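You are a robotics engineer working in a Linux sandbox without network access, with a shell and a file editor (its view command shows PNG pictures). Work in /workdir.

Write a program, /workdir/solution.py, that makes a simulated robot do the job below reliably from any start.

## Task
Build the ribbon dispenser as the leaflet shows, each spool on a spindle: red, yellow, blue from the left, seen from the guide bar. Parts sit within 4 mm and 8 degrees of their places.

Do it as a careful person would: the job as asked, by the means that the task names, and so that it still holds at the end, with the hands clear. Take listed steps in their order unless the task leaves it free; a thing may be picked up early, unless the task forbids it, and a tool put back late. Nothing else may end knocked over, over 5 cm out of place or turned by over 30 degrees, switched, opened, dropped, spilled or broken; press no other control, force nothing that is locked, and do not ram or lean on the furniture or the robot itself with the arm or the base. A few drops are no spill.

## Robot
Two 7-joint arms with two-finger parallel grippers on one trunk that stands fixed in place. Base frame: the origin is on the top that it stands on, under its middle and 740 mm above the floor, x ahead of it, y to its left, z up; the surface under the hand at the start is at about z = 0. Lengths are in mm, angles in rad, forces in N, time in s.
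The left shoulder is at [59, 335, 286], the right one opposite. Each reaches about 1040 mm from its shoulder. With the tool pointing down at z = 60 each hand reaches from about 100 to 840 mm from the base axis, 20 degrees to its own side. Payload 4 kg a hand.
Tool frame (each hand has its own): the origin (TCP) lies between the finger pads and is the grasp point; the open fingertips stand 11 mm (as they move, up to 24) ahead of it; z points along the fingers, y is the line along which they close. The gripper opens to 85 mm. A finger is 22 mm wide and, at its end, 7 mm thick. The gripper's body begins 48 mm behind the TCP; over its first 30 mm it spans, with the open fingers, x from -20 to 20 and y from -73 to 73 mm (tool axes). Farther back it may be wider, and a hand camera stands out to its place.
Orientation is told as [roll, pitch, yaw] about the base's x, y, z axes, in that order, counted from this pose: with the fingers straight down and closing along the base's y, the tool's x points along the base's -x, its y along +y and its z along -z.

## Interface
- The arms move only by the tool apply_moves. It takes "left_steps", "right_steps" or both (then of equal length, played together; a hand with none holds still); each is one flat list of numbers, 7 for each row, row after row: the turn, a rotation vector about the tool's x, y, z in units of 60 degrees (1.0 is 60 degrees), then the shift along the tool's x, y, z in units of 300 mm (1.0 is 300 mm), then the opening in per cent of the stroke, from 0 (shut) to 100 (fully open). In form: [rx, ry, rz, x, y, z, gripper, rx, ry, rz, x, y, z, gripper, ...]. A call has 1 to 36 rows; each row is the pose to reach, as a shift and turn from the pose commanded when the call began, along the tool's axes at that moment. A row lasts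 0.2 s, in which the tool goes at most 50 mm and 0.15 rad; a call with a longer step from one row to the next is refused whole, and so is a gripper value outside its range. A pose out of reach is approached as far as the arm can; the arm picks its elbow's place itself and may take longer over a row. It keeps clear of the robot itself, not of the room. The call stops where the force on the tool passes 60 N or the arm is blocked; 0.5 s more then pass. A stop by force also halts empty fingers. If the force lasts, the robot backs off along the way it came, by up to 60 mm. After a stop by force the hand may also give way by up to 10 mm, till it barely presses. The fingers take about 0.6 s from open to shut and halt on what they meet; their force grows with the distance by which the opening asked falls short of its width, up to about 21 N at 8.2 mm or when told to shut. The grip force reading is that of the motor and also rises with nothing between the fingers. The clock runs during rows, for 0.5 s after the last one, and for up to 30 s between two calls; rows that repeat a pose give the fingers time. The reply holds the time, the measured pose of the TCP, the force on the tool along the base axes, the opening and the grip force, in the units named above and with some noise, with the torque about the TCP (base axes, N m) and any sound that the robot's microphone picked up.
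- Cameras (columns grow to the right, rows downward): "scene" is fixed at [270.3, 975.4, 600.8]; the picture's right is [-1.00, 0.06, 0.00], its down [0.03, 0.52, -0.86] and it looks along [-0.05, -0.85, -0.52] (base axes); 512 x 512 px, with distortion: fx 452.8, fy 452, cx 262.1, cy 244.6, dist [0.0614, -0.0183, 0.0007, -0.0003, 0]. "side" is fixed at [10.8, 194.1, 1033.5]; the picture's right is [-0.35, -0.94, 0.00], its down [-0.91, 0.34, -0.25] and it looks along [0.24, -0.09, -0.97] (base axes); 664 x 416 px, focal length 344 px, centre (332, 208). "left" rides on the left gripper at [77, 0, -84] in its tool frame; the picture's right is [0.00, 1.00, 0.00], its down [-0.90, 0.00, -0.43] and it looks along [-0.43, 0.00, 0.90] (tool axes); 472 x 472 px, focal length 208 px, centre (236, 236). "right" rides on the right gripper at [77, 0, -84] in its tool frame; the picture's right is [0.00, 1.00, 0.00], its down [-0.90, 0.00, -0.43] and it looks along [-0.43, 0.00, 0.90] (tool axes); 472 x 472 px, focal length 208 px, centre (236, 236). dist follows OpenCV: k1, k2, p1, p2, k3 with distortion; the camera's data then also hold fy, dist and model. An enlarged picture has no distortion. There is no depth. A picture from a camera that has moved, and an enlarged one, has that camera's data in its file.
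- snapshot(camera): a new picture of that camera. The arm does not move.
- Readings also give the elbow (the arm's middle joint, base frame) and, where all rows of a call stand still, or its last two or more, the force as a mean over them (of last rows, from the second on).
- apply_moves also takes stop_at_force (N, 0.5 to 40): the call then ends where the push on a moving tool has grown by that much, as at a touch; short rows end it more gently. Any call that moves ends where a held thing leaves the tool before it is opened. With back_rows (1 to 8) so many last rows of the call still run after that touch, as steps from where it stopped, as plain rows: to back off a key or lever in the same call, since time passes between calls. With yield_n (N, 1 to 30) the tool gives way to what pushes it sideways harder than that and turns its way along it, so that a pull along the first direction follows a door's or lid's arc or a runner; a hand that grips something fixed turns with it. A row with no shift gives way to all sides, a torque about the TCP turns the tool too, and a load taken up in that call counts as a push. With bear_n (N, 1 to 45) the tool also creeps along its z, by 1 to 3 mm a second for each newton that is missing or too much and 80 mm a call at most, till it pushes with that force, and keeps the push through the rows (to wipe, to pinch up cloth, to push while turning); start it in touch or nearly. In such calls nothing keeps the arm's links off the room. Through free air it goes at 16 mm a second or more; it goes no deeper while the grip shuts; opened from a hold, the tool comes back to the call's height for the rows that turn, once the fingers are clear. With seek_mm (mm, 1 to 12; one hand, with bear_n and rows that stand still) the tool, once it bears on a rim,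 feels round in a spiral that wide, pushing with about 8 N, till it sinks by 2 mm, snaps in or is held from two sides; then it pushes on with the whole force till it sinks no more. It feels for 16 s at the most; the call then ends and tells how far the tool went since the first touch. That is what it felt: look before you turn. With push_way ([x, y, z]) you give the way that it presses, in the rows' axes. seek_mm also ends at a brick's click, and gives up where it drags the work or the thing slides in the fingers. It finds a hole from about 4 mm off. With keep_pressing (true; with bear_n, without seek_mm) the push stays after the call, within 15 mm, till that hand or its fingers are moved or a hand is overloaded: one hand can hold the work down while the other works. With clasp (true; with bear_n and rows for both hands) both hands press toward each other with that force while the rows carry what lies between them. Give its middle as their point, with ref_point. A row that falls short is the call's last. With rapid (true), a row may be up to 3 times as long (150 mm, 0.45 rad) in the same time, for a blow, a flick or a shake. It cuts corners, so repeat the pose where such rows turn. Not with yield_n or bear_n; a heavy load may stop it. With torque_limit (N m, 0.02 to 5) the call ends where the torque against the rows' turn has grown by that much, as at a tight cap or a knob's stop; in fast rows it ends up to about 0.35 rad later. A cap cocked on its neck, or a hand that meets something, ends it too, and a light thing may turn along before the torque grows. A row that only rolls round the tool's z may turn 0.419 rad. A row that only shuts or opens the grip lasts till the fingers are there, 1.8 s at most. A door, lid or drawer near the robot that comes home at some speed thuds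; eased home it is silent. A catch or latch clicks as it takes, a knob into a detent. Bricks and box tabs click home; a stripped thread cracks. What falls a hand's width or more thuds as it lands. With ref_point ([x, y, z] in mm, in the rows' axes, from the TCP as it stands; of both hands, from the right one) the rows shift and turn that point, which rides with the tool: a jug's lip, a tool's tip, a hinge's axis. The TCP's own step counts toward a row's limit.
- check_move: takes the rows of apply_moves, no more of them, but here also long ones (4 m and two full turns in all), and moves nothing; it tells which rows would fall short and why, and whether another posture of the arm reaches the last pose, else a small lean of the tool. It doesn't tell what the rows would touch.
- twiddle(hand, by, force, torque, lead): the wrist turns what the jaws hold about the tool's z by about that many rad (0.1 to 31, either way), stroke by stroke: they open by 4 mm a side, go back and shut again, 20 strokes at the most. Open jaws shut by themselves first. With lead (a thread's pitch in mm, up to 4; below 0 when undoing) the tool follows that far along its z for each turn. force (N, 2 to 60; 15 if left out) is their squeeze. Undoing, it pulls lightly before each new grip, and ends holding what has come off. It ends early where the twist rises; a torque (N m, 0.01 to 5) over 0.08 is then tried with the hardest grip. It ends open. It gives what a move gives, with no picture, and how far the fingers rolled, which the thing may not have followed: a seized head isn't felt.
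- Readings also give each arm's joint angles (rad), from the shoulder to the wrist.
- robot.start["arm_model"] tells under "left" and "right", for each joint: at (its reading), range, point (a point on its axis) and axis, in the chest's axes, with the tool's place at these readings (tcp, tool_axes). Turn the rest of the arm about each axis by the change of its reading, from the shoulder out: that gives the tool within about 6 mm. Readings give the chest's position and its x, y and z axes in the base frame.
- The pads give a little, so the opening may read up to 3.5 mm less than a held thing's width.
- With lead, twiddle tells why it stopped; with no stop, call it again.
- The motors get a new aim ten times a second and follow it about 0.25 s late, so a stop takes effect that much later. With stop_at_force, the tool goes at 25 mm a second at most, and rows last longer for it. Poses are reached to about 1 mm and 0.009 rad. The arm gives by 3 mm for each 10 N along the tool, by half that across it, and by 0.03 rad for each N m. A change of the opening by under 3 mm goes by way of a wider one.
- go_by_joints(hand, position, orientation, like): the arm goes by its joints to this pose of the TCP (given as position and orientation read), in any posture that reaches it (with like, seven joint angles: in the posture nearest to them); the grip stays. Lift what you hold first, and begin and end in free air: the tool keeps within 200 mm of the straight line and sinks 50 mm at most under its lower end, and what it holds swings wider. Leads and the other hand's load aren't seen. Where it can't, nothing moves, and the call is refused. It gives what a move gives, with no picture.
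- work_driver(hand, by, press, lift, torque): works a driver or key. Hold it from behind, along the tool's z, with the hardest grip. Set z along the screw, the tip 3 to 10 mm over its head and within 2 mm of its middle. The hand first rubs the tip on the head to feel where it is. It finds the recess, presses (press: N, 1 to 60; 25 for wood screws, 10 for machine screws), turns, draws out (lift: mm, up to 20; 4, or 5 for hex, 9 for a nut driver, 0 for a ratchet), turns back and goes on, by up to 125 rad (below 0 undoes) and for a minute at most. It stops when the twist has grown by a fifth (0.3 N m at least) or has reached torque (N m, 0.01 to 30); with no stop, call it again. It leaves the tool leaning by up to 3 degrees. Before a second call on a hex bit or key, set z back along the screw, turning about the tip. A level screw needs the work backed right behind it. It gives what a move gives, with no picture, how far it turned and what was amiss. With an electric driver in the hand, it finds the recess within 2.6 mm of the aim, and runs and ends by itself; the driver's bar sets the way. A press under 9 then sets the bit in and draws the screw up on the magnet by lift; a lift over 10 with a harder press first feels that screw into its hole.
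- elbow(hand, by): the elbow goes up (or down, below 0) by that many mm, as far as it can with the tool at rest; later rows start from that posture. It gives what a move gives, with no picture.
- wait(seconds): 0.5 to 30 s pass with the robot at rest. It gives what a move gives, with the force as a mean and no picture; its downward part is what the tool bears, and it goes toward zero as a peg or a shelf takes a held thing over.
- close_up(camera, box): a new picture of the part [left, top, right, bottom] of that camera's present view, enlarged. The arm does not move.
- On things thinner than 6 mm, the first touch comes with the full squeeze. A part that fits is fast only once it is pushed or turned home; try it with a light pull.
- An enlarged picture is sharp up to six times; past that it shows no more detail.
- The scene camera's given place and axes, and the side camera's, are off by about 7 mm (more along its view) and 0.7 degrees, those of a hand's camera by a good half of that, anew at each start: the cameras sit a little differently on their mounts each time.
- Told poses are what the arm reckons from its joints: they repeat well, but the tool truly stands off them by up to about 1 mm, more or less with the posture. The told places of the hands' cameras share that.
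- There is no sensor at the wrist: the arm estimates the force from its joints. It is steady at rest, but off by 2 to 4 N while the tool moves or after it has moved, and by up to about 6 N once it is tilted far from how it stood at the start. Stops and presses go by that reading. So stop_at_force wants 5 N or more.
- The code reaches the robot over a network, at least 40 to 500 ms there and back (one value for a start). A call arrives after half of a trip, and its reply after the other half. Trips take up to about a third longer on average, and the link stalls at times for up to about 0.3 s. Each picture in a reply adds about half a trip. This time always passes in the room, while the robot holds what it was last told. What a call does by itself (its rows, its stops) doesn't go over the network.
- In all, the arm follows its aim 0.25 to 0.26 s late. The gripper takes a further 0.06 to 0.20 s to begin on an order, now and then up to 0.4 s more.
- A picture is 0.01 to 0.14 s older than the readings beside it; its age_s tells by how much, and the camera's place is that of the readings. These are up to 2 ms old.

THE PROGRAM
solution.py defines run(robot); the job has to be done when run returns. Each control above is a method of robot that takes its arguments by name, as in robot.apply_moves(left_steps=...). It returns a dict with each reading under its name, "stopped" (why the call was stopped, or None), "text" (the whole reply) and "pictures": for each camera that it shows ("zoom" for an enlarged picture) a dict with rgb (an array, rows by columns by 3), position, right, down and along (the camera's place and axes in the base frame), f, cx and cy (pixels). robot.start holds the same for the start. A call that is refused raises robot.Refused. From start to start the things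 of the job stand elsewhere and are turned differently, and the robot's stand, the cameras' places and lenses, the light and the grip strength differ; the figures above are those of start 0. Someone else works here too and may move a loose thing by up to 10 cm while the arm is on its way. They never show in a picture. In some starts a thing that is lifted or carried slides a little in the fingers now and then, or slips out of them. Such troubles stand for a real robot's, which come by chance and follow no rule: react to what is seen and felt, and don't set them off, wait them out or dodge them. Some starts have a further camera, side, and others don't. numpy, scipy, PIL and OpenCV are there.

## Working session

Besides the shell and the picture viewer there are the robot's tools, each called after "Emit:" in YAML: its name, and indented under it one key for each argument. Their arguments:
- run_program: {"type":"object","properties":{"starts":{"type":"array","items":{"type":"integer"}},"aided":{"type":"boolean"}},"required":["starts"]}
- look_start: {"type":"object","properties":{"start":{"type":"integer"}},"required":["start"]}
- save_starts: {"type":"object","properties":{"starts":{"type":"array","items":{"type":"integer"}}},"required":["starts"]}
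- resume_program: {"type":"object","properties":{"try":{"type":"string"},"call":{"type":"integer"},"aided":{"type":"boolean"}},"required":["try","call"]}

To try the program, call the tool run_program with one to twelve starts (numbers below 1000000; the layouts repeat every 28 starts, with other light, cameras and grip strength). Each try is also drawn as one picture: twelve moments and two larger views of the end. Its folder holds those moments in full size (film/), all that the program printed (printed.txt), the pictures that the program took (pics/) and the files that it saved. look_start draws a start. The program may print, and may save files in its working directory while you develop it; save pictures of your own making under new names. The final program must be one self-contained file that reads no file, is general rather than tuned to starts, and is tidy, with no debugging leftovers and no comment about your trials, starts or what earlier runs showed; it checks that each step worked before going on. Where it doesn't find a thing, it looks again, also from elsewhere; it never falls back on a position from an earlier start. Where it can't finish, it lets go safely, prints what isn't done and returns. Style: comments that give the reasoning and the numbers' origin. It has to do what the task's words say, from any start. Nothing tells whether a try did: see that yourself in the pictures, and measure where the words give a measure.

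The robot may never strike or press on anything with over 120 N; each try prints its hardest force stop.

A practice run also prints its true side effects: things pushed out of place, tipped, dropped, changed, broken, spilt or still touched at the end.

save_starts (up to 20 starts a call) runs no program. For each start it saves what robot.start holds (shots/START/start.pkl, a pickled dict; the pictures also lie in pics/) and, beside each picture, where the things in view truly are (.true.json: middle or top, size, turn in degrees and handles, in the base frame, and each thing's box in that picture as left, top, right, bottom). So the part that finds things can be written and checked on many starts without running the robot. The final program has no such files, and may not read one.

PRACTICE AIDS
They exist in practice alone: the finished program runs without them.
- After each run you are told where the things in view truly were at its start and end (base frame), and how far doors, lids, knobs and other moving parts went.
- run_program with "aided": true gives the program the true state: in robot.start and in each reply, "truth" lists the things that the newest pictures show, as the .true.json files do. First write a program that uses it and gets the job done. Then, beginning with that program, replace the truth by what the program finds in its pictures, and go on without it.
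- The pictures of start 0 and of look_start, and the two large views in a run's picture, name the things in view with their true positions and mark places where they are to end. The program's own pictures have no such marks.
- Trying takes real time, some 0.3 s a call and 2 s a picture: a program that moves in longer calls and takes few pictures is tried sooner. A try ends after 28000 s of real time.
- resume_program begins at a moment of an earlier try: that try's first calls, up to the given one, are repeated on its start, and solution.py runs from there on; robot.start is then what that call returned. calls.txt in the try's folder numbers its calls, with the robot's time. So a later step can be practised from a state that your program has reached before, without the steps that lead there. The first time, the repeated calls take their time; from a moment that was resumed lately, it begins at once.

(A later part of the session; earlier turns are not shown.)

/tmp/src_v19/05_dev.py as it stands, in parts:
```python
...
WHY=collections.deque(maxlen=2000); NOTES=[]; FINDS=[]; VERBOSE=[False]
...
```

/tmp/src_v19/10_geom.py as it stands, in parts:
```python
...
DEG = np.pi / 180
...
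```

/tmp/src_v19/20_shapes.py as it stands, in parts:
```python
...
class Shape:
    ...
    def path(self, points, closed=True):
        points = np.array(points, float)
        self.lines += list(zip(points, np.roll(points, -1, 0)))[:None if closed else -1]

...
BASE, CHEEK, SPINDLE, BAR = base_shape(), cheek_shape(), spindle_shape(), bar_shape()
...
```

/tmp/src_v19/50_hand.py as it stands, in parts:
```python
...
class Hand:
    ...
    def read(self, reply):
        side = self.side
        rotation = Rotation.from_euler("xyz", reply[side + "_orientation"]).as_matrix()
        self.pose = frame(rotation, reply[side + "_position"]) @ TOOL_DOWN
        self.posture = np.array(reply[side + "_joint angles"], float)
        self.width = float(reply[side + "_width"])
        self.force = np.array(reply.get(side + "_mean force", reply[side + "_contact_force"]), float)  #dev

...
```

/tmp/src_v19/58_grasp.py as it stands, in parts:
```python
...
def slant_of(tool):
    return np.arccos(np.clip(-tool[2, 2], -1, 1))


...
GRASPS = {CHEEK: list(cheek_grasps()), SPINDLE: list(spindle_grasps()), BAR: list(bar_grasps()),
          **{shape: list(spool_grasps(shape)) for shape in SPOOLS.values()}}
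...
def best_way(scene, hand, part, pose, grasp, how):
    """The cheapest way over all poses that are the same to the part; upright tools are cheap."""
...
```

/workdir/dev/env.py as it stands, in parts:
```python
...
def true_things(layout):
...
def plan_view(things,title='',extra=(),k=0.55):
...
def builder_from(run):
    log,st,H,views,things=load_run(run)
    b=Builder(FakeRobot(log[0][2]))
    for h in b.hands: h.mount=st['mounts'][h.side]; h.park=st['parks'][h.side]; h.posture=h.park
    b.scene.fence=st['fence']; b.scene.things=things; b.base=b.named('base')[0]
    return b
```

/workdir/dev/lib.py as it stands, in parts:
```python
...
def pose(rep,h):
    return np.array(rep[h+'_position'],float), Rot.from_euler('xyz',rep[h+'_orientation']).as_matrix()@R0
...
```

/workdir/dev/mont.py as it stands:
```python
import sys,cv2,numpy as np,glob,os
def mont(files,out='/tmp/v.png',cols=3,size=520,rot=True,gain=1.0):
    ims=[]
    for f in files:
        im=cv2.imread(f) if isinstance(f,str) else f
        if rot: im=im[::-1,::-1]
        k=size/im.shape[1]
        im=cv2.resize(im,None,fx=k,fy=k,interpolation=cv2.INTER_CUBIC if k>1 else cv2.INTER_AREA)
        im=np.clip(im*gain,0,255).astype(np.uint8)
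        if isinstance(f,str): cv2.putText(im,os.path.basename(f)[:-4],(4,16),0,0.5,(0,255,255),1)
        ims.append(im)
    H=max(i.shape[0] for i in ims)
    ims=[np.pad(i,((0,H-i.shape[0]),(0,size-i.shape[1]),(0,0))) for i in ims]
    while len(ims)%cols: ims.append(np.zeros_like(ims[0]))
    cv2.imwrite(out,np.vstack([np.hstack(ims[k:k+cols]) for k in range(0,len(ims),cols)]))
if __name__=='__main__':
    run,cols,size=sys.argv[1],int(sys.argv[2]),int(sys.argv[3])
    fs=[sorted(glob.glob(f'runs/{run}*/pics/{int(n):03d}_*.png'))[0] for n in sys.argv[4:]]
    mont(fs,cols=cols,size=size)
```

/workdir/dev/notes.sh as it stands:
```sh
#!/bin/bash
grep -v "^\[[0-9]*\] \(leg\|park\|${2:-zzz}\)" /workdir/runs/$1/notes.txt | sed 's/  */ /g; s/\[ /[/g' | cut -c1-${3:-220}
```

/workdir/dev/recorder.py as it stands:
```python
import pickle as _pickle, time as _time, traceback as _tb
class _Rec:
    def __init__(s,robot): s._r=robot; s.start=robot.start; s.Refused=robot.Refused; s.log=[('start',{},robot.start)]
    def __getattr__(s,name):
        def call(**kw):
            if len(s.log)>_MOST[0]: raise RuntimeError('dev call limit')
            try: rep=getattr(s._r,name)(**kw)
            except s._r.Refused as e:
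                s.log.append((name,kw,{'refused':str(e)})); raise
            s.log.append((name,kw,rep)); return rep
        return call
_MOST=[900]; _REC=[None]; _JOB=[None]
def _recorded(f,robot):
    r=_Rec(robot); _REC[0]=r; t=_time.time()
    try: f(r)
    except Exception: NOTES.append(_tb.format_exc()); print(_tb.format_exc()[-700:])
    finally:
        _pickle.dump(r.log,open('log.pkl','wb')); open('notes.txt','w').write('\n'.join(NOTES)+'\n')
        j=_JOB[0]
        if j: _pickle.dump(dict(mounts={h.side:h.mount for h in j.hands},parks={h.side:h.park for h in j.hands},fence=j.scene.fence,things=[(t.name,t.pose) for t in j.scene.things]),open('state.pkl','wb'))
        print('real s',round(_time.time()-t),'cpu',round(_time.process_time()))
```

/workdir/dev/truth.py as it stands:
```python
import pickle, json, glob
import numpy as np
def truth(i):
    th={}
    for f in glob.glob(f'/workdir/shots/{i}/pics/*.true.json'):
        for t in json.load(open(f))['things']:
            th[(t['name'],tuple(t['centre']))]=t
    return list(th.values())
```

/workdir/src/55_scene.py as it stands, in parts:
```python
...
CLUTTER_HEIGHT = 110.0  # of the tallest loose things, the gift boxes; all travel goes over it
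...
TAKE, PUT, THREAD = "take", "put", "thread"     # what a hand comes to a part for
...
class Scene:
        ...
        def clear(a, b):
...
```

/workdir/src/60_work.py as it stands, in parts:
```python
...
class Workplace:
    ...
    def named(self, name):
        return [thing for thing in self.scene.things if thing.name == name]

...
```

```bash
cd /workdir && bash dev/notes.sh 020_start293 'measure\|load free\|find \|width\|review\|locate\|verify\|calib' 220 | sed -n 1,140p | awk -F'[][]' '$2>=96 && $2<=140 || $2>=226 && $2<=262'
```

```text
[96] anyhow [0.95 0.95 0.95 0.95 0.95 0.95 0.95 0.95] 1334
[96] take cheek left 10.38 45.01 0.
[109] load cheek 0.93 358 [0.15 0.94 0.58 -4.12 2.13 5.8 ]
[109] set down cheek True [233.84 -236.16 42. ] 44.89
[111] TROUBLE the left arm on its way: refused: it found no way there; nothing moved
[112] load cheek 0.92 360 [0.05 0.02 -0.03 0.4 0.39 1.72]
[112] set down cheek True [233.84 -236.16 42. ] 44.91
[113] TROUBLE the left arm on its way: refused: it found no way there; nothing moved
[120] load cheek 0.92 359 [-0.14 -0.02 0.12 0.37 -5.74 -0.13]
[120] set down cheek True [233.84 -236.16 42. ] 44.58
[121] TROUBLE the left arm on its way: refused: it found no way there; nothing moved
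[128] load cheek 0.94 402 [-0.6 0.02 6.15 2.45 4.43 11.14]
[128] set down cheek True [233.84 -236.16 42. ] 44.84
[129] TROUBLE the left arm on its way: refused: it found no way there; nothing moved
[136] load cheek 0.95 418 [0.08 0.01 -0.07 -0.65 -0.26 0.08]
[136] set down cheek True [233.84 -236.16 42. ] 44.82
[138] TROUBLE the left arm on its way: the cheek has left the fingers
[226] seated cheek 0.94 203 [-0.25 0.29 0.03 -2.04 0.85 1.52]
[226] take cheek left 12.26 35.99 0.
[236] load cheek 0.96 374 [-0. 0.04 0.2 1.68 3.11 1.22]
[236] set down cheek True [433. -140. 42.] 54.27
[237] TROUBLE the left arm on its way: the cheek has left the fingers
[256] shove cheek right [707.65 -119.49 7.29] [-90.33 -62.77 0. ] 50. [702.87 -61.71 29.04]
[261] shoved None [4. 3.1 0.4]
```

View /workdir/runs/020_start293/film.png

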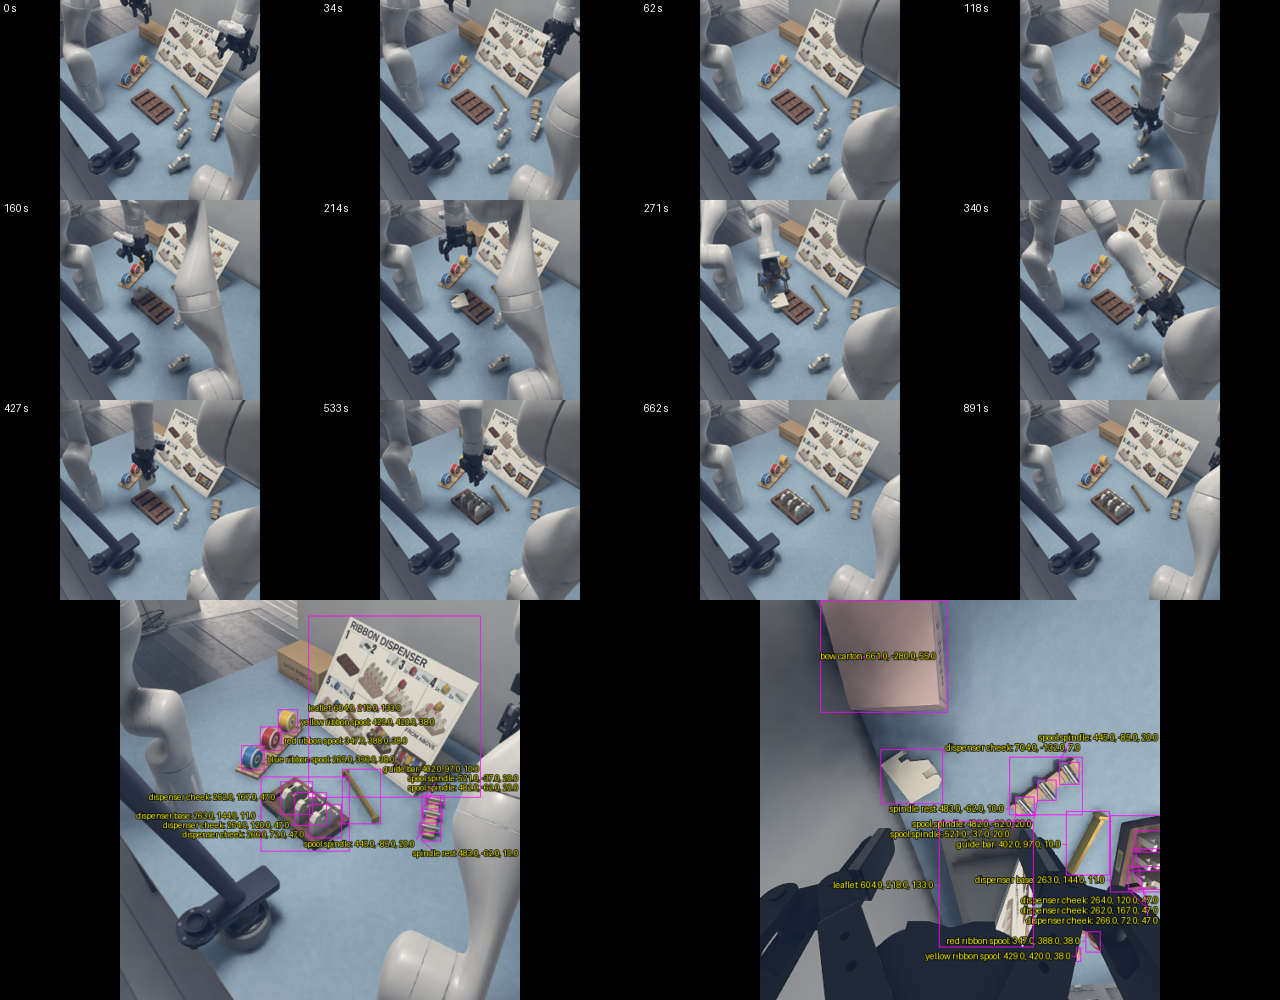

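```bash
cd /workdir && cat dev/notes.sh; grep -E '^\[(10[3-9]|11[0-3]|12[01789]|13[5-8]|22[6-9]|23[0-8]|25[6-9]|26[01])\]' runs/020_start293/notes.txt | grep -v 'review\|measure\|load' | cut -c1-200; cat /tmp/t2.py; sed -n 1,60p runs/020_start293/printed.txt | cut -c1-250
```

```text
#!/bin/bash
grep -v "^\[[0-9]*\] \(leg\|park\|${2:-zzz}\)" /workdir/runs/$1/notes.txt | sed 's/  */ /g; s/\[ /[/g' | cut -c1-${3:-220}
[106] width 73.9 [-0.74  0.27 -0.29 -0.    0.   -0.  ]
[109] set down cheek True [ 233.84 -236.16   42.  ] 44.89
[110] leg left [-0.07  0.1   0.    2.09 -0.7   1.42  2.3 ] 0.04 None
[111] leg left [ 1.13  0.58 -0.47  2.05 -1.36 -0.71 -2.23] 4.53 refused: it found no way there; nothing moved
[111] TROUBLE the left arm on its way: refused: it found no way there; nothing moved
[112] set down cheek True [ 233.84 -236.16   42.  ] 44.91
[113] leg left [ 0.92  0.5  -0.4   2.05 -1.25 -0.36 -1.48] 3.77 refused: it found no way there; nothing moved
[113] TROUBLE the left arm on its way: refused: it found no way there; nothing moved
[120] set down cheek True [ 233.84 -236.16   42.  ] 44.58
[121] leg left [ 1.02  0.49 -0.43  2.04 -1.14 -0.4  -2.2 ] 1.52 refused: it found no way there; nothing moved
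[121] TROUBLE the left arm on its way: refused: it found no way there; nothing moved
[128] set down cheek True [ 233.84 -236.16   42.  ] 44.84
[129] leg left [ 1.01  0.48 -0.45  2.04 -1.15 -0.41 -1.51] 3.62 refused: it found no way there; nothing moved
[129] TROUBLE the left arm on its way: refused: it found no way there; nothing moved
[136] set down cheek True [ 233.84 -236.16   42.  ] 44.82
[137] leg left [ 0.9   0.38 -0.4   2.04 -0.92 -0.11 -2.19] 0.05 None
[138] leg left [ 1.13  0.57 -0.48  2.05 -1.38 -0.72 -2.24] 0.02 the cheek has left the fingers
[138] TROUBLE the left arm on its way: the cheek has left the fingers
[226] seated cheek 0.94 203 [-0.25  0.29  0.03 -2.04  0.85  1.52]
[226] take cheek left 12.26 35.99 0.
[227] leg left [ 1.03  0.7   0.    1.62 -0.86  0.85  1.91] 0.01 None
[233] width 73.9 [ 0.35  0.04 -0.26  0.    0.   -0.  ]
[236] set down cheek True [ 433. -140.   42.] 54.27
[237] leg left [ 0.96  0.41  0.13  1.67 -0.06  0.21  2.02] 0.03 the cheek has left the fingers
[237] TROUBLE the left arm on its way: the cheek has left the fingers
[256] verify cheek 0.93 1285 [ 744.61 -117.85    7.37] [ 0.1   0.51 -0.14 -0.07 -1.39  0.8 ]
[256] shove cheek right [ 707.65 -119.49    7.29] [-90.33 -62.77   0.  ] 50. [702.87 -61.71  29.04]
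[257] leg right [ 0.52  0.27 -0.    1.71  0.    1.17 -2.09] 0.01 None
[258] leg right [ 0.29  0.72 -0.    1.77  0.91 -0.31 -0.68] 0.05 None
[261] shoved None [4.  3.1 0.4]
import pickle,sys,numpy as np
run=sys.argv[1]; log=pickle.load(open(f'/workdir/runs/{run}/log.pkl','rb'))
for rng in sys.argv[2:]:
    a,b=map(int,rng.split('-'))
    for i in range(a,b+1):
        m,k,r=log[i]
        s='left' if 'left_steps' in k or k.get('hand')=='left' else 'right'
        if 'time_s' in r and m not in('snapshot','close_up'):
            n=len(k.get(s+'_steps',[]))//7
            print(i+1,m,n,'t',r['time_s'],np.round(r[s+'_position'],1),'w',r[s+'_width'],'g',r[s+'_grasp_force'],'F',r[s+'_contact_force'],r['stopped'],[l for l in r['text'].split('\n') if 'sound' in l.lower() or 'left the' in l])
        else: print(i+1,m)
Trouble: the cheek has slid in the fingers.
Trouble: coming down: the cheek has left the fingers.
Trouble: coming down: the cheek has left the fingers.
Trouble: the left arm on its way: refused: it found no way there; nothing moved.
Trouble: the left arm on its way: refused: it found no way there; nothing moved.
Trouble: the left arm on its way: refused: it found no way there; nothing moved.
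Trouble: the left arm on its way: refused: it found no way there; nothing moved.
Trouble: the left arm on its way: the cheek has left the fingers.
Trouble: the left arm on its way: the cheek has left the fingers.
Trouble: the cheek is not where it should be.
Trouble: the cheek is not where it should be.
Trouble: the cheek is not where it should be.
Not finished, as no hand can bring the cheek to its place; not in place: 1 of the cheeks, the red spool, the yellow spool, the blue spool, the bar.
real s 975 cpu 247
```

```bash
cd /workdir && ls runs | tr '\n' ' '; echo; for r in runs/0{1[2-9],20}_*; do [ -f $r/snaps.pkl ] && continue; echo -n "$(basename $r): "; grep -E '\] (take|TROUBLE|END|shove |set down)' $r/notes.txt | sed -E 's/^\[[0-9]+\] //; s/take (red|yellow|blue) spool.*/S/; s/take cheek.*/c/; s/take spindle.*/p/; s/take bar.*/B/; s/TROUBLE.*left the fingers.*/DROP/; s/TROUBLE.*slid in.*/slid/; s/TROUBLE.*not where.*/lost/; s/TROUBLE.*refused.*/ref/; s/TROUBLE.*moved/mv/; s/TROUBLE.*/T/; s/set down.*/dn/; s/shove .*/shove/; s/END.*/END/' | tr '\n' ' '; echo; done
```

```text
003_start0 004_start0 006_start7 007_start7 008_start7 009_start200 009_start201 009_start202 009_start203 009_start204 009_start205 009_start206 009_start207 009_start208 009_start209 009_start210 009_start211 010_start0 010_start205 011_start0 012_start0 012_start13 012_start6 013_start0 013_start13 013_start6 014_start0 014_start13 014_start29 014_start6 014_start63 014_start92 015_start11 015_start13 015_start29 015_start3 015_start63 015_start92 016_start0 016_start13 016_start7 017_start1 017_start12 017_start14 017_start17 017_start2 017_start20 017_start25 017_start4 017_start5 018_start10 018_start15 018_start16 018_start18 018_start30 018_start32 018_start48 018_start8 018_start9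 019_start19 019_start21 019_start22 019_start23 019_start24 019_start26 020_start280 020_start283 020_start286 020_start287 020_start288 020_start289 020_start290 020_start291 020_start293 020_start298 020_start304 020_start307 
012_start0: c c c c p S p S END 
012_start13: c c c c p S END 
012_start6: c c c c p S END 
013_start0: p p p 
013_start13: p p p 
013_start6: p p p 
014_start0: c c c c p S p S p S B END 
014_start13: c END 
014_start29: c c c c p S p S p S END 
014_start6: c c c c p S p S p S B END 
014_start63: c c c c p S p S p S B END 
014_start92: c c c c p END 
015_start11: c T slid c c c DROP c p S p S p S B DROP T END 
015_start13: c c slid c c p S p S p S B 
015_start29: c c c c p S p S p S B 
015_start3: c c c c p S p S p S B 
015_start63: c slid c T slid T slid c slid c slid p S p S lost p S B 
015_start92: c c c c slid p S DROP END 
017_start1: c c slid c DROP c c p S p slid S p S dn S B lost B 
017_start12: c c c c p S p S p S T dn S B 
017_start14: c c c c T slid p S p S p S B 
017_start17: c c c c slid p S p S T dn S p S B 
017_start2: c c slid c c p lost lost lost dn p lost lost T dn p T dn lost p lost T dn p lost T dn p lost lost lost dn slid dn lost p lost T dn p lost lost lost dn p T dn lost p lost T dn p lost lost lost dn p lost lost lost dn slid dn lost p T dn lost p lost slid T END dn 
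017_start20: c c c c p lost lost slid dn p lost lost lost dn p lost lost lost dn lost p lost slid lost dn p lost slid lost dn p lost lost lost dn p lost lost lost dn p lost lost lost dn slid dn p lost lost lost dn slid dn p lost lost lost dn p lost lost slid dn slid dn lost p slid lost lost END dn 
017_start25: c c c c p S p S p S B S T 
017_start4: c DROP c slid c c c p S p S p S T dn lost END 
017_start5: c DROP c dn slid dn DROP c c c c p S p slid S p lost slid lost dn p lost lost slid dn p lost p S B lost B 
018_start10: c c c DROP c END 
018_start15: c c c c p slid dn p S p S p S B 
018_start16: c slid c c c p S slid lost p S p S B 
018_start18: c c slid c c DROP c p S p S p S B DROP B DROP B DROP END 
018_start30: c c c c p S dn S p S S dn p S B 
018_start32: c c c c p S p slid S slid T dn S p S B 
018_start48: c c c c p T S p S p S B 
018_start8: c c c c p S slid p DROP p S 
018_start9: c c c c p S p S p slid slid slid dn p slid slid slid dn p slid slid slid dn p slid dn p S B slid 
020_start280: c c c c p S p S p S B 
020_start283: c c c lost lost lost END 
020_start286: c c c c p S slid p S p S B DROP B dn B dn B 
020_start287: c c c c DROP c p slid S p S slid p S B 
020_start288: c c c c p S p S p S B 
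020_start289: c c c c p S p S p S B 
020_start290: c c c c p S p S p S B 
020_start291: c DROP c c c c dn c p S p S p S DROP S B DROP B 
020_start293: c slid DROP c DROP c dn ref dn ref dn ref dn ref dn DROP c c c c dn DROP shove lost lost lost END 
020_start298: c c c c p S p S p S B 
020_start304: c c c c slid p S p S p S B DROP B dn B dn B 
020_start307: c c c c p S p S p S B 
```

```bash
cd /workdir && cat > /tmp/a293.py <<'EOF'
exec(open('/workdir/dev/env.py').read())
VERBOSE[0]=False
b=builder_from('020_start293'); b.scene.clutter=CLUTTER_HEIGHT
print(b.scene.fence)
for t in b.scene.things: print(t.name,t.middle)
c=[t for t in b.named('cheek')][-1]
print(c.pose)
for h in b.hands:
  for g in GRASPS[CHEEK]:
    if g.plain: continue
    tool=c.pose@g.tool
    if slant_of(tool)>1.05: continue
    WHY.clear(); w=best_way(b.scene,h,c,c.pose,g,TAKE)
    print(h.side,g.cost,g.width,round(slant_of(tool)/DEG),tool[:2,2],'cam',tool[:2,0],w is not None,collections.Counter(WHY).most_common(3))
im=plan_view(b.scene.things+[t for t in true_things(13) if t.shape.colour=='other'])
cv2.imwrite('/tmp/v.png',im)
EOF
python3 /tmp/a293.py; ls runs/020_start293 runs/020_start293/film; python3 - <<'EOF'
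import sys; sys.path.insert(0,'/workdir/dev')
from truth import truth
for t in truth(13): print(t['name'],t['centre'],t['size'],t['yaw'])
EOF
```

```text
[[   1.      0.01 -754.71]
 [   0.02    1.   -796.66]
 [  -1.      0.01  -86.92]
 [  -0.96    0.29 -293.06]
 [  -0.05    1.   -778.88]
 [  -1.     -0.01  -81.27]
 [  -1.     -0.03  -82.6 ]
 [  -1.     -0.03  -82.02]
 [   1.     -0.01 -756.11]
 [  -0.1    -1.   -434.82]
 [  -0.      1.   -784.95]
 [  -0.      1.   -784.36]
 [  -1.     -0.02  -80.28]
 [  -1.     -0.02  -80.29]
 [   1.     -0.07 -765.91]
 [   1.     -0.06 -763.91]
 [   0.21   -0.98 -603.17]
 [   0.     -1.   -461.45]]
base [263.   143.53  11.06]
leaflet [600.7  218.6  136.11]
red spool [347.   388.42  37.91]
yellow spool [428.97 420.27  38.07]
blue spool [264.83 356.19  37.77]
spool rest [344.75 387.43   7.62]
spindle rest [482.43 -61.34   9.8 ]
bar [401.35  96.41   9.4 ]
spindle [444.3  -85.22  20.33]
spindle [482.44 -61.33  20.3 ]
spindle [520.57 -37.44  20.26]
cheek [ 703.83 -131.4     7.55]
[[  -0.     -0.34   -0.94  738.63]
 [  -0.      0.94   -0.34 -118.84]
 [   1.      0.     -0.      7.66]
 [   0.      0.      0.      1.  ]]
left 0.0 74 45 [ 0.24 -0.66] cam [ 0.24 -0.67] False [('arm-73', 6), ('ik', 1)]
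left 0.0 74 45 [-0.24  0.67] cam [ 0.24 -0.66] False [('ik', 7)]
left 0.0 74 36 [ 0.2  -0.55] cam [ 0.27 -0.76] False [('arm-56', 6), ('ik', 1)]
left 0.0 74 36 [-0.2   0.55] cam [ 0.28 -0.76] False [('ik', 7)]
left 0.0 74 54 [ 0.28 -0.76] cam [ 0.2  -0.55] False [('arm-86', 6), ('ik', 1)]
left 0.0 74 54 [-0.27  0.76] cam [ 0.2  -0.55] False [('ik', 7)]
left 0.0 74 0 [0. 0.] cam [ 0.34 -0.94] False [('ik', 7)]
left 2.0 62.5 0 [0. 0.] cam [-0.94 -0.34] False [('ik', 7)]
left 0.0 74 45 [-0.24  0.67] cam [-0.24  0.66] False [('ik', 7)]
left 0.0 74 45 [ 0.24 -0.66] cam [-0.24  0.67] False [('arm-73', 6), ('ik', 1)]
left 0.0 74 36 [-0.2   0.55] cam [-0.28  0.76] False [('ik', 7)]
left 0.0 74 36 [ 0.2  -0.55] cam [-0.27  0.76] False [('arm-56', 6), ('ik', 1)]
left 0.0 74 54 [-0.27  0.76] cam [-0.2   0.55] False [('ik', 7)]
left 0.0 74 54 [ 0.28 -0.76] cam [-0.2   0.55] False [('arm-86', 6), ('ik', 1)]
left 0.0 74 0 [0. 0.] cam [-0.34  0.94] False [('ik', 7)]
left 2.0 62.5 0 [0. 0.] cam [0.94 0.34] False [('ik', 7)]
right 0.0 74 45 [ 0.24 -0.66] cam [ 0.24 -0.67] False [('arm-73', 6), ('ik', 1)]
right 0.0 74 45 [-0.24  0.67] cam [ 0.24 -0.66] False [('ik', 7)]
right 0.0 74 36 [ 0.2  -0.55] cam [ 0.27 -0.76] False [('arm-56', 7)]
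right 0.0 74 36 [-0.2   0.55] cam [ 0.28 -0.76] False [('arm-74', 3), ('arm-75', 2), ('arm-73', 1)]
right 0.0 74 54 [ 0.28 -0.76] cam [ 0.2  -0.55] False [('ik', 4), ('arm-86', 3)]
right 0.0 74 54 [-0.27  0.76] cam [ 0.2  -0.55] False [('ik', 7)]
right 0.0 74 0 [0. 0.] cam [ 0.34 -0.94] False [('arm-27', 5), ('arm-28', 2)]
right 2.0 62.5 0 [0. 0.] cam [-0.94 -0.34] False [('ik', 6), ('fingers 18.2 -14.9 -1.9 5.4 1.8', 1)]
right 0.0 74 45 [-0.24  0.67] cam [-0.24  0.66] False [('ik', 7)]
right 0.0 74 45 [ 0.24 -0.66] cam [-0.24  0.67] False [('arm-73', 6), ('ik', 1)]
right 0.0 74 36 [-0.2   0.55] cam [-0.28  0.76] False [('arm-74', 3), ('arm-75', 3), ('arm-76', 1)]
right 0.0 74 36 [ 0.2  -0.55] cam [-0.27  0.76] False [('arm-56', 7)]
right 0.0 74 54 [-0.27  0.76] cam [-0.2   0.55] False [('ik', 7)]
right 0.0 74 54 [ 0.28 -0.76] cam [-0.2   0.55] False [('ik', 4), ('arm-86', 3)]
right 0.0 74 0 [0. 0.] cam [-0.34  0.94] False [('fingers -36.7 -37.1 -1.9 -26.5 -21.9', 1)]
right 2.0 62.5 0 [0. 0.] cam [0.94 0.34] False [('arm-33', 4), ('arm-32', 3)]
runs/020_start293:
calls.txt
film
film.png
log.pkl
notes.txt
pics
printed.txt
solution.py
state.pkl

runs/020_start293/film:
00_0s.png
01_34s.png
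02_62s.png
03_118s.png
04_160s.png
05_214s.png
06_271s.png
07_340s.png
08_427s.png
09_533s.png
10_662s.png
11_891s.png
dispenser base [263.0, 144.0, 11.0] [192.0, 112.0, 22.0] 92.0
dispenser cheek [297.0, -14.0, 37.0] [14.0, 84.0, 74.0] -80.0
dispenser cheek [245.0, -87.0, 37.0] [14.0, 84.0, 74.0] 100.0
dispenser cheek [148.0, -156.0, 37.0] [14.0, 84.0, 74.0] -106.0
dispenser cheek [375.0, -149.0, 37.0] [14.0, 84.0, 74.0] -71.0
spool spindle [445.0, -85.0, 20.0] [12.0, 12.0, 43.0] -148.0
red ribbon spool [347.0, 388.0, 38.0] [56.0, 56.0, 30.0] -159.0
spool spindle [482.0, -62.0, 20.0] [12.0, 12.0, 43.0] 33.0
yellow ribbon spool [429.0, 420.0, 38.0] [56.0, 56.0, 30.0] -159.0
spool spindle [521.0, -37.0, 20.0] [12.0, 12.0, 43.0] -147.0
blue ribbon spool [265.0, 356.0, 38.0] [56.0, 56.0, 30.0] -159.0
guide bar [402.0, 97.0, 10.0] [174.0, 18.0, 20.0] 72.0
spindle rest [483.0, -62.0, 10.0] [26.0, 130.0, 19.0] -58.0
spool rest [345.0, 387.0, 8.0] [70.0, 240.0, 15.0] -69.0
leaflet [604.0, 218.0, 133.0] [420.0, 193.0, 265.0] -92.0
ribbon carton [660.0, 600.0, 40.0] [200.0, 110.0, 80.0] -87.0
```

```bash
cd /workdir && ls -la dev; cat dev/build.py; cat dev/chaos.py; cat dev/sub.py
```

```text
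total 80
drwxr-xr-x  2 agent agent 4096 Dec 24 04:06 .
drwxr-xr-x 10 agent agent 4096 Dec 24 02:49 ..
-rw-r--r--  1 agent agent 2618 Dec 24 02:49 bench.py
-rw-r--r--  1 agent agent  338 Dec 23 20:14 build.py
-rw-r--r--  1 agent agent 1554 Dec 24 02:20 chaos.py
-rw-r--r--  1 agent agent 4711 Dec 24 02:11 env.py
-rw-r--r--  1 agent agent 2134 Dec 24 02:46 harvest.py
-rw-r--r--  1 agent agent 2671 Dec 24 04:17 kin.py
-rw-r--r--  1 agent agent 1369 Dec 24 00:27 kin2.py
-rw-r--r--  1 agent agent 2192 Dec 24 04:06 lean_bench.py
-rw-r--r--  1 agent agent 2179 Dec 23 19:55 lib.py
-rw-r--r--  1 agent agent 6525 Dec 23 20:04 measure.py
-rw-r--r--  1 agent agent  994 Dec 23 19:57 mont.py
-rwxr-xr-x  1 agent agent  135 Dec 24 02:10 notes.sh
-rw-r--r--  1 agent agent 1160 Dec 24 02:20 recorder.py
-rw-r--r--  1 agent agent 2450 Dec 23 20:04 shape0.py
-rw-r--r--  1 agent agent  422 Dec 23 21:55 sub.py
-rw-r--r--  1 agent agent  258 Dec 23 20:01 truth.py
import glob,sys
src=''.join(open(f).read() for f in sorted(glob.glob('/workdir/src/*.py')))
if len(sys.argv)>1:
    src+='\n'+open('/workdir/dev/recorder.py').read()
    if sys.argv[1]!='-': src+='\n'+open(sys.argv[1]).read()
    src+='\n_run=run\ndef run(robot):\n    _recorded(_run,robot)\n'
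open('/workdir/solution.py','w').write(src)
# practice only: open the fingers at random moments to get fallen parts
import time as _t, pickle as _p
_rng=np.random.default_rng(int(_t.time()*1000)%2**31); _SNAP=[]; _DROPS=[0]
P_DROP,MOST_DROPS=0.45,6
_follow,_swing,_take,_verify=Hand.follow,Hand.swing,Handler.take,Workplace.verify
Hand.doom=None
def _chaos(hand):
    if hand.load is None or hand.doom is None: return None
    hand.doom-=1
    if hand.doom>=0: return None
    hand.doom=None; _DROPS[0]+=1
    a=hand.aim; held=hand.held()[0]; low=apply(held.pose,held.shape.corners)[:,2].min()
    tw=np.r_[_rng.normal(0,8,2),15,_rng.uniform(-0.2,0.2,3)]*(low>100 and np.hypot(*a[:2,3])>200)
    note('CHAOS',held.name,held.middle,tw)
    _follow(hand,[nudged(a,tw*k/3) for k in (1,2,3)])
    _follow(hand,[nudged(a,tw*k/3) for k in (3,2,1,0,0)],hand.width+10)
    return _follow(hand,[a]*3,0)
def _f(hand,poses,opening=None,**o): return _chaos(hand) or _follow(hand,poses,opening,**o)
def _s(hand,posture): return _chaos(hand) or _swing(hand,posture)
def _tk(self,plan):
    plan.hand.doom=int(_rng.integers(1,5)) if _rng.random()<P_DROP and _DROPS[0]<MOST_DROPS else None
    return _take(self,plan)
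def _v(self,thing,pose):
    before=[(t.name,t.pose,t.shape.pieces if t.name=='base' else None) for t in self.scene.things]
    r=_verify(self,thing,pose)
    _SNAP.append(dict(index=len(_REC[0].log),things=before,name=thing.name,pose=pose,ok=r,after=thing.pose)); _p.dump(_SNAP,open('snaps.pkl','wb'))
    return r
Hand.follow,Hand.swing,Handler.take,Workplace.verify=_f,_s,_tk,_v
_MOST[0]=1300
def sub(p,*pairs):
    p='/workdir/src/'+p if '/' not in p else p
    s=open(p).read()
    for a,b in pairs:
        assert s.count(a)==1,(p,a,s.count(a))
        s=s.replace(a,b)
    open(p,'w').write(s)
def between(p,a,b,new):
    p='/workdir/src/'+p if '/' not in p else p
    s=open(p).read(); assert s.count(a)==1,(p,a,s.count(a)); i=s.index(a); j=s.index(b,i) if b else len(s)
    open(p,'w').write(s[:i]+new+s[j:])
```

```bash
cd /workdir && cat dev/recorder.py; tail -5 runs/020_start293/calls.txt | cut -c1-200; cat src/30_view.py | sed -n 1,90p
```

```text
import pickle as _pickle, time as _time, traceback as _tb
class _Rec:
    def __init__(s,robot): s._r=robot; s.start=robot.start; s.Refused=robot.Refused; s.log=[('start',{},robot.start)]
    def __getattr__(s,name):
        def call(**kw):
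            if len(s.log)>_MOST[0]: raise RuntimeError('dev call limit')
            try: rep=getattr(s._r,name)(**kw)
            except s._r.Refused as e:
                s.log.append((name,kw,{'refused':str(e)})); raise
            s.log.append((name,kw,rep)); return rep
        return call
_MOST=[900]; _REC=[None]; _JOB=[None]
def _recorded(f,robot):
    r=_Rec(robot); _REC[0]=r; t=_time.time()
    try: f(r)
    except Exception: NOTES.append(_tb.format_exc()); print(_tb.format_exc()[-700:])
    finally:
        _pickle.dump(r.log,open('log.pkl','wb')); open('notes.txt','w').write('\n'.join(NOTES)+'\n')
        j=_JOB[0]
        if j: _pickle.dump(dict(mounts={h.side:h.mount for h in j.hands},parks={h.side:h.park for h in j.hands},fence=j.scene.fence,things=[(t.name,t.pose) for t in j.scene.things]),open('state.pkl','wb'))
        print('real s',round(_time.time()-t),'cpu',round(_time.process_time()))
316 883.5 s snapshot
317 883.6 s close_up
318 890.5 s go_by_joints
319 890.5 s snapshot
320 890.7 s close_up

# ----------------------------------------------------------------------------------------------
# Pictures, and fitting a shape's edges to them.
# ----------------------------------------------------------------------------------------------


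class View:
    """A picture with its camera. `blockers` are the fingers and their load, `balls` the arms."""

    def __init__(self, picture, camera=None, blockers=(), balls=np.zeros((0, 4))):
        self.rgb = np.ascontiguousarray(picture["rgb"])
        self.size = np.array(self.rgb.shape[1::-1])
        self.f = float(picture["f"])
        self.centre = np.array([picture["cx"], picture["cy"]], float) - 0.5
        axes = np.transpose([picture["right"], picture["down"], picture["along"]])
        self.told = frame(Rotation.from_matrix(axes).as_matrix(), picture["position"])
        self.camera = self.told if camera is None else camera
        self.blockers, self.balls = list(blockers), balls

    @property
    def eye(self):
        return self.camera[:3, 3]

    def depth(self, points):
        return (points - self.eye) @ self.camera[:3, 2]

    def scale(self, point):
        """Pixels for a mm at this point."""
        return self.f / max(self.depth(point), 30.0)

    def project(self, points):
        local = (points - self.eye) @ self.camera[:3, :3]
        return local[..., :2] / np.maximum(local[..., 2:], 1e-3) * self.f + self.centre

    def contains(self, pixels, margin=3):
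        return ((pixels >= margin) & (pixels <= self.size - 1 - margin)).all(-1)

    def cover(self, things, spare, counts=lambda tint: True):
        """Mask of the pixels that the things cover, grown by `spare` pixels."""
        mask = np.zeros(self.rgb.shape[:2], np.uint8)
        for thing in things:
            for corners in itertools.compress(thing.shape.pieces, map(counts, thing.shape.tints)):
                corners = apply(thing.pose, corners)
                corners = corners[self.depth(corners) > 5]
                if len(corners) > 2:
                    pixels = np.clip(self.project(corners), -2e4, 2e4).round().astype(np.int32)
                    cv2.fillConvexPoly(mask, cv2.convexHull(pixels), 1)
        return cv2.dilate(mask, np.ones((2 * spare + 1,) * 2, np.uint8)) > 0

    def handled(self):
        """Mask of the pixels that the fingers and their load cover, with 1.5 mm to spare."""
        return self.cover(self.blockers, int(self.f / 120 * 1.5))

    def blocked(self):
        """Mask of the pixels in which any part of the robot may show."""
        mask = (self.handled | self.cover([MAST], 2)).astype(np.uint8)
        for ball in self.balls:
            away = np.linalg.norm(ball[:3] - self.eye)
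            if self.depth(ball[:3]) > ball[3]:
                axis = (ball[:3] - self.eye) / away
                u = unit(np.cross(axis, self.camera[:3, 0] + 0.1))
                angle = np.arange(12)[:, None] * np.pi / 6
                rim = ball[:3] + 1.12 * ball[3] * (np.cos(angle) * u + np.sin(angle) * np.cross(axis, u))
                cv2.fillConvexPoly(mask, np.clip(self.project(rim), -2e4, 2e4).astype(np.int32), 1)
        return mask > 0

    def behind_robot(self, points):
        """Which of the points have the mast or an arm before them."""
        rays, centres = points - self.eye, self.balls[:, :3] - self.eye
        share = np.clip(rays @ centres.T / (rays ** 2).sum(1, keepdims=True), 0, 1)
        passing = np.linalg.norm(share[..., None] * rays[:, None] - centres, axis=2)
        return (passing < 1.05 * self.balls[:, 3]).any(1) | MAST.hides(points, self.eye, -2)

    def open_at(self, points):
        """Pixels of the points, and which of them are in the picture and clear of the robot."""
        pixels = self.project(points)
        seen = self.contains(pixels)
        column, row = pixels[seen].round().astype(int).T
        hidden, doubtful = self.handled[row, column], self.blocked[row, column]
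        hidden[doubtful] |= self.behind_robot(points[seen][doubtful])
        seen[seen] = ~hidden
        return pixels, seen

    def smooth(self):
        """A root evens out the contrast between dark wood and bright plastic."""
        return cv2.GaussianBlur(np.sqrt(self.rgb.astype(np.float32) + 12) * 20, (0, 0), 0.8)
```

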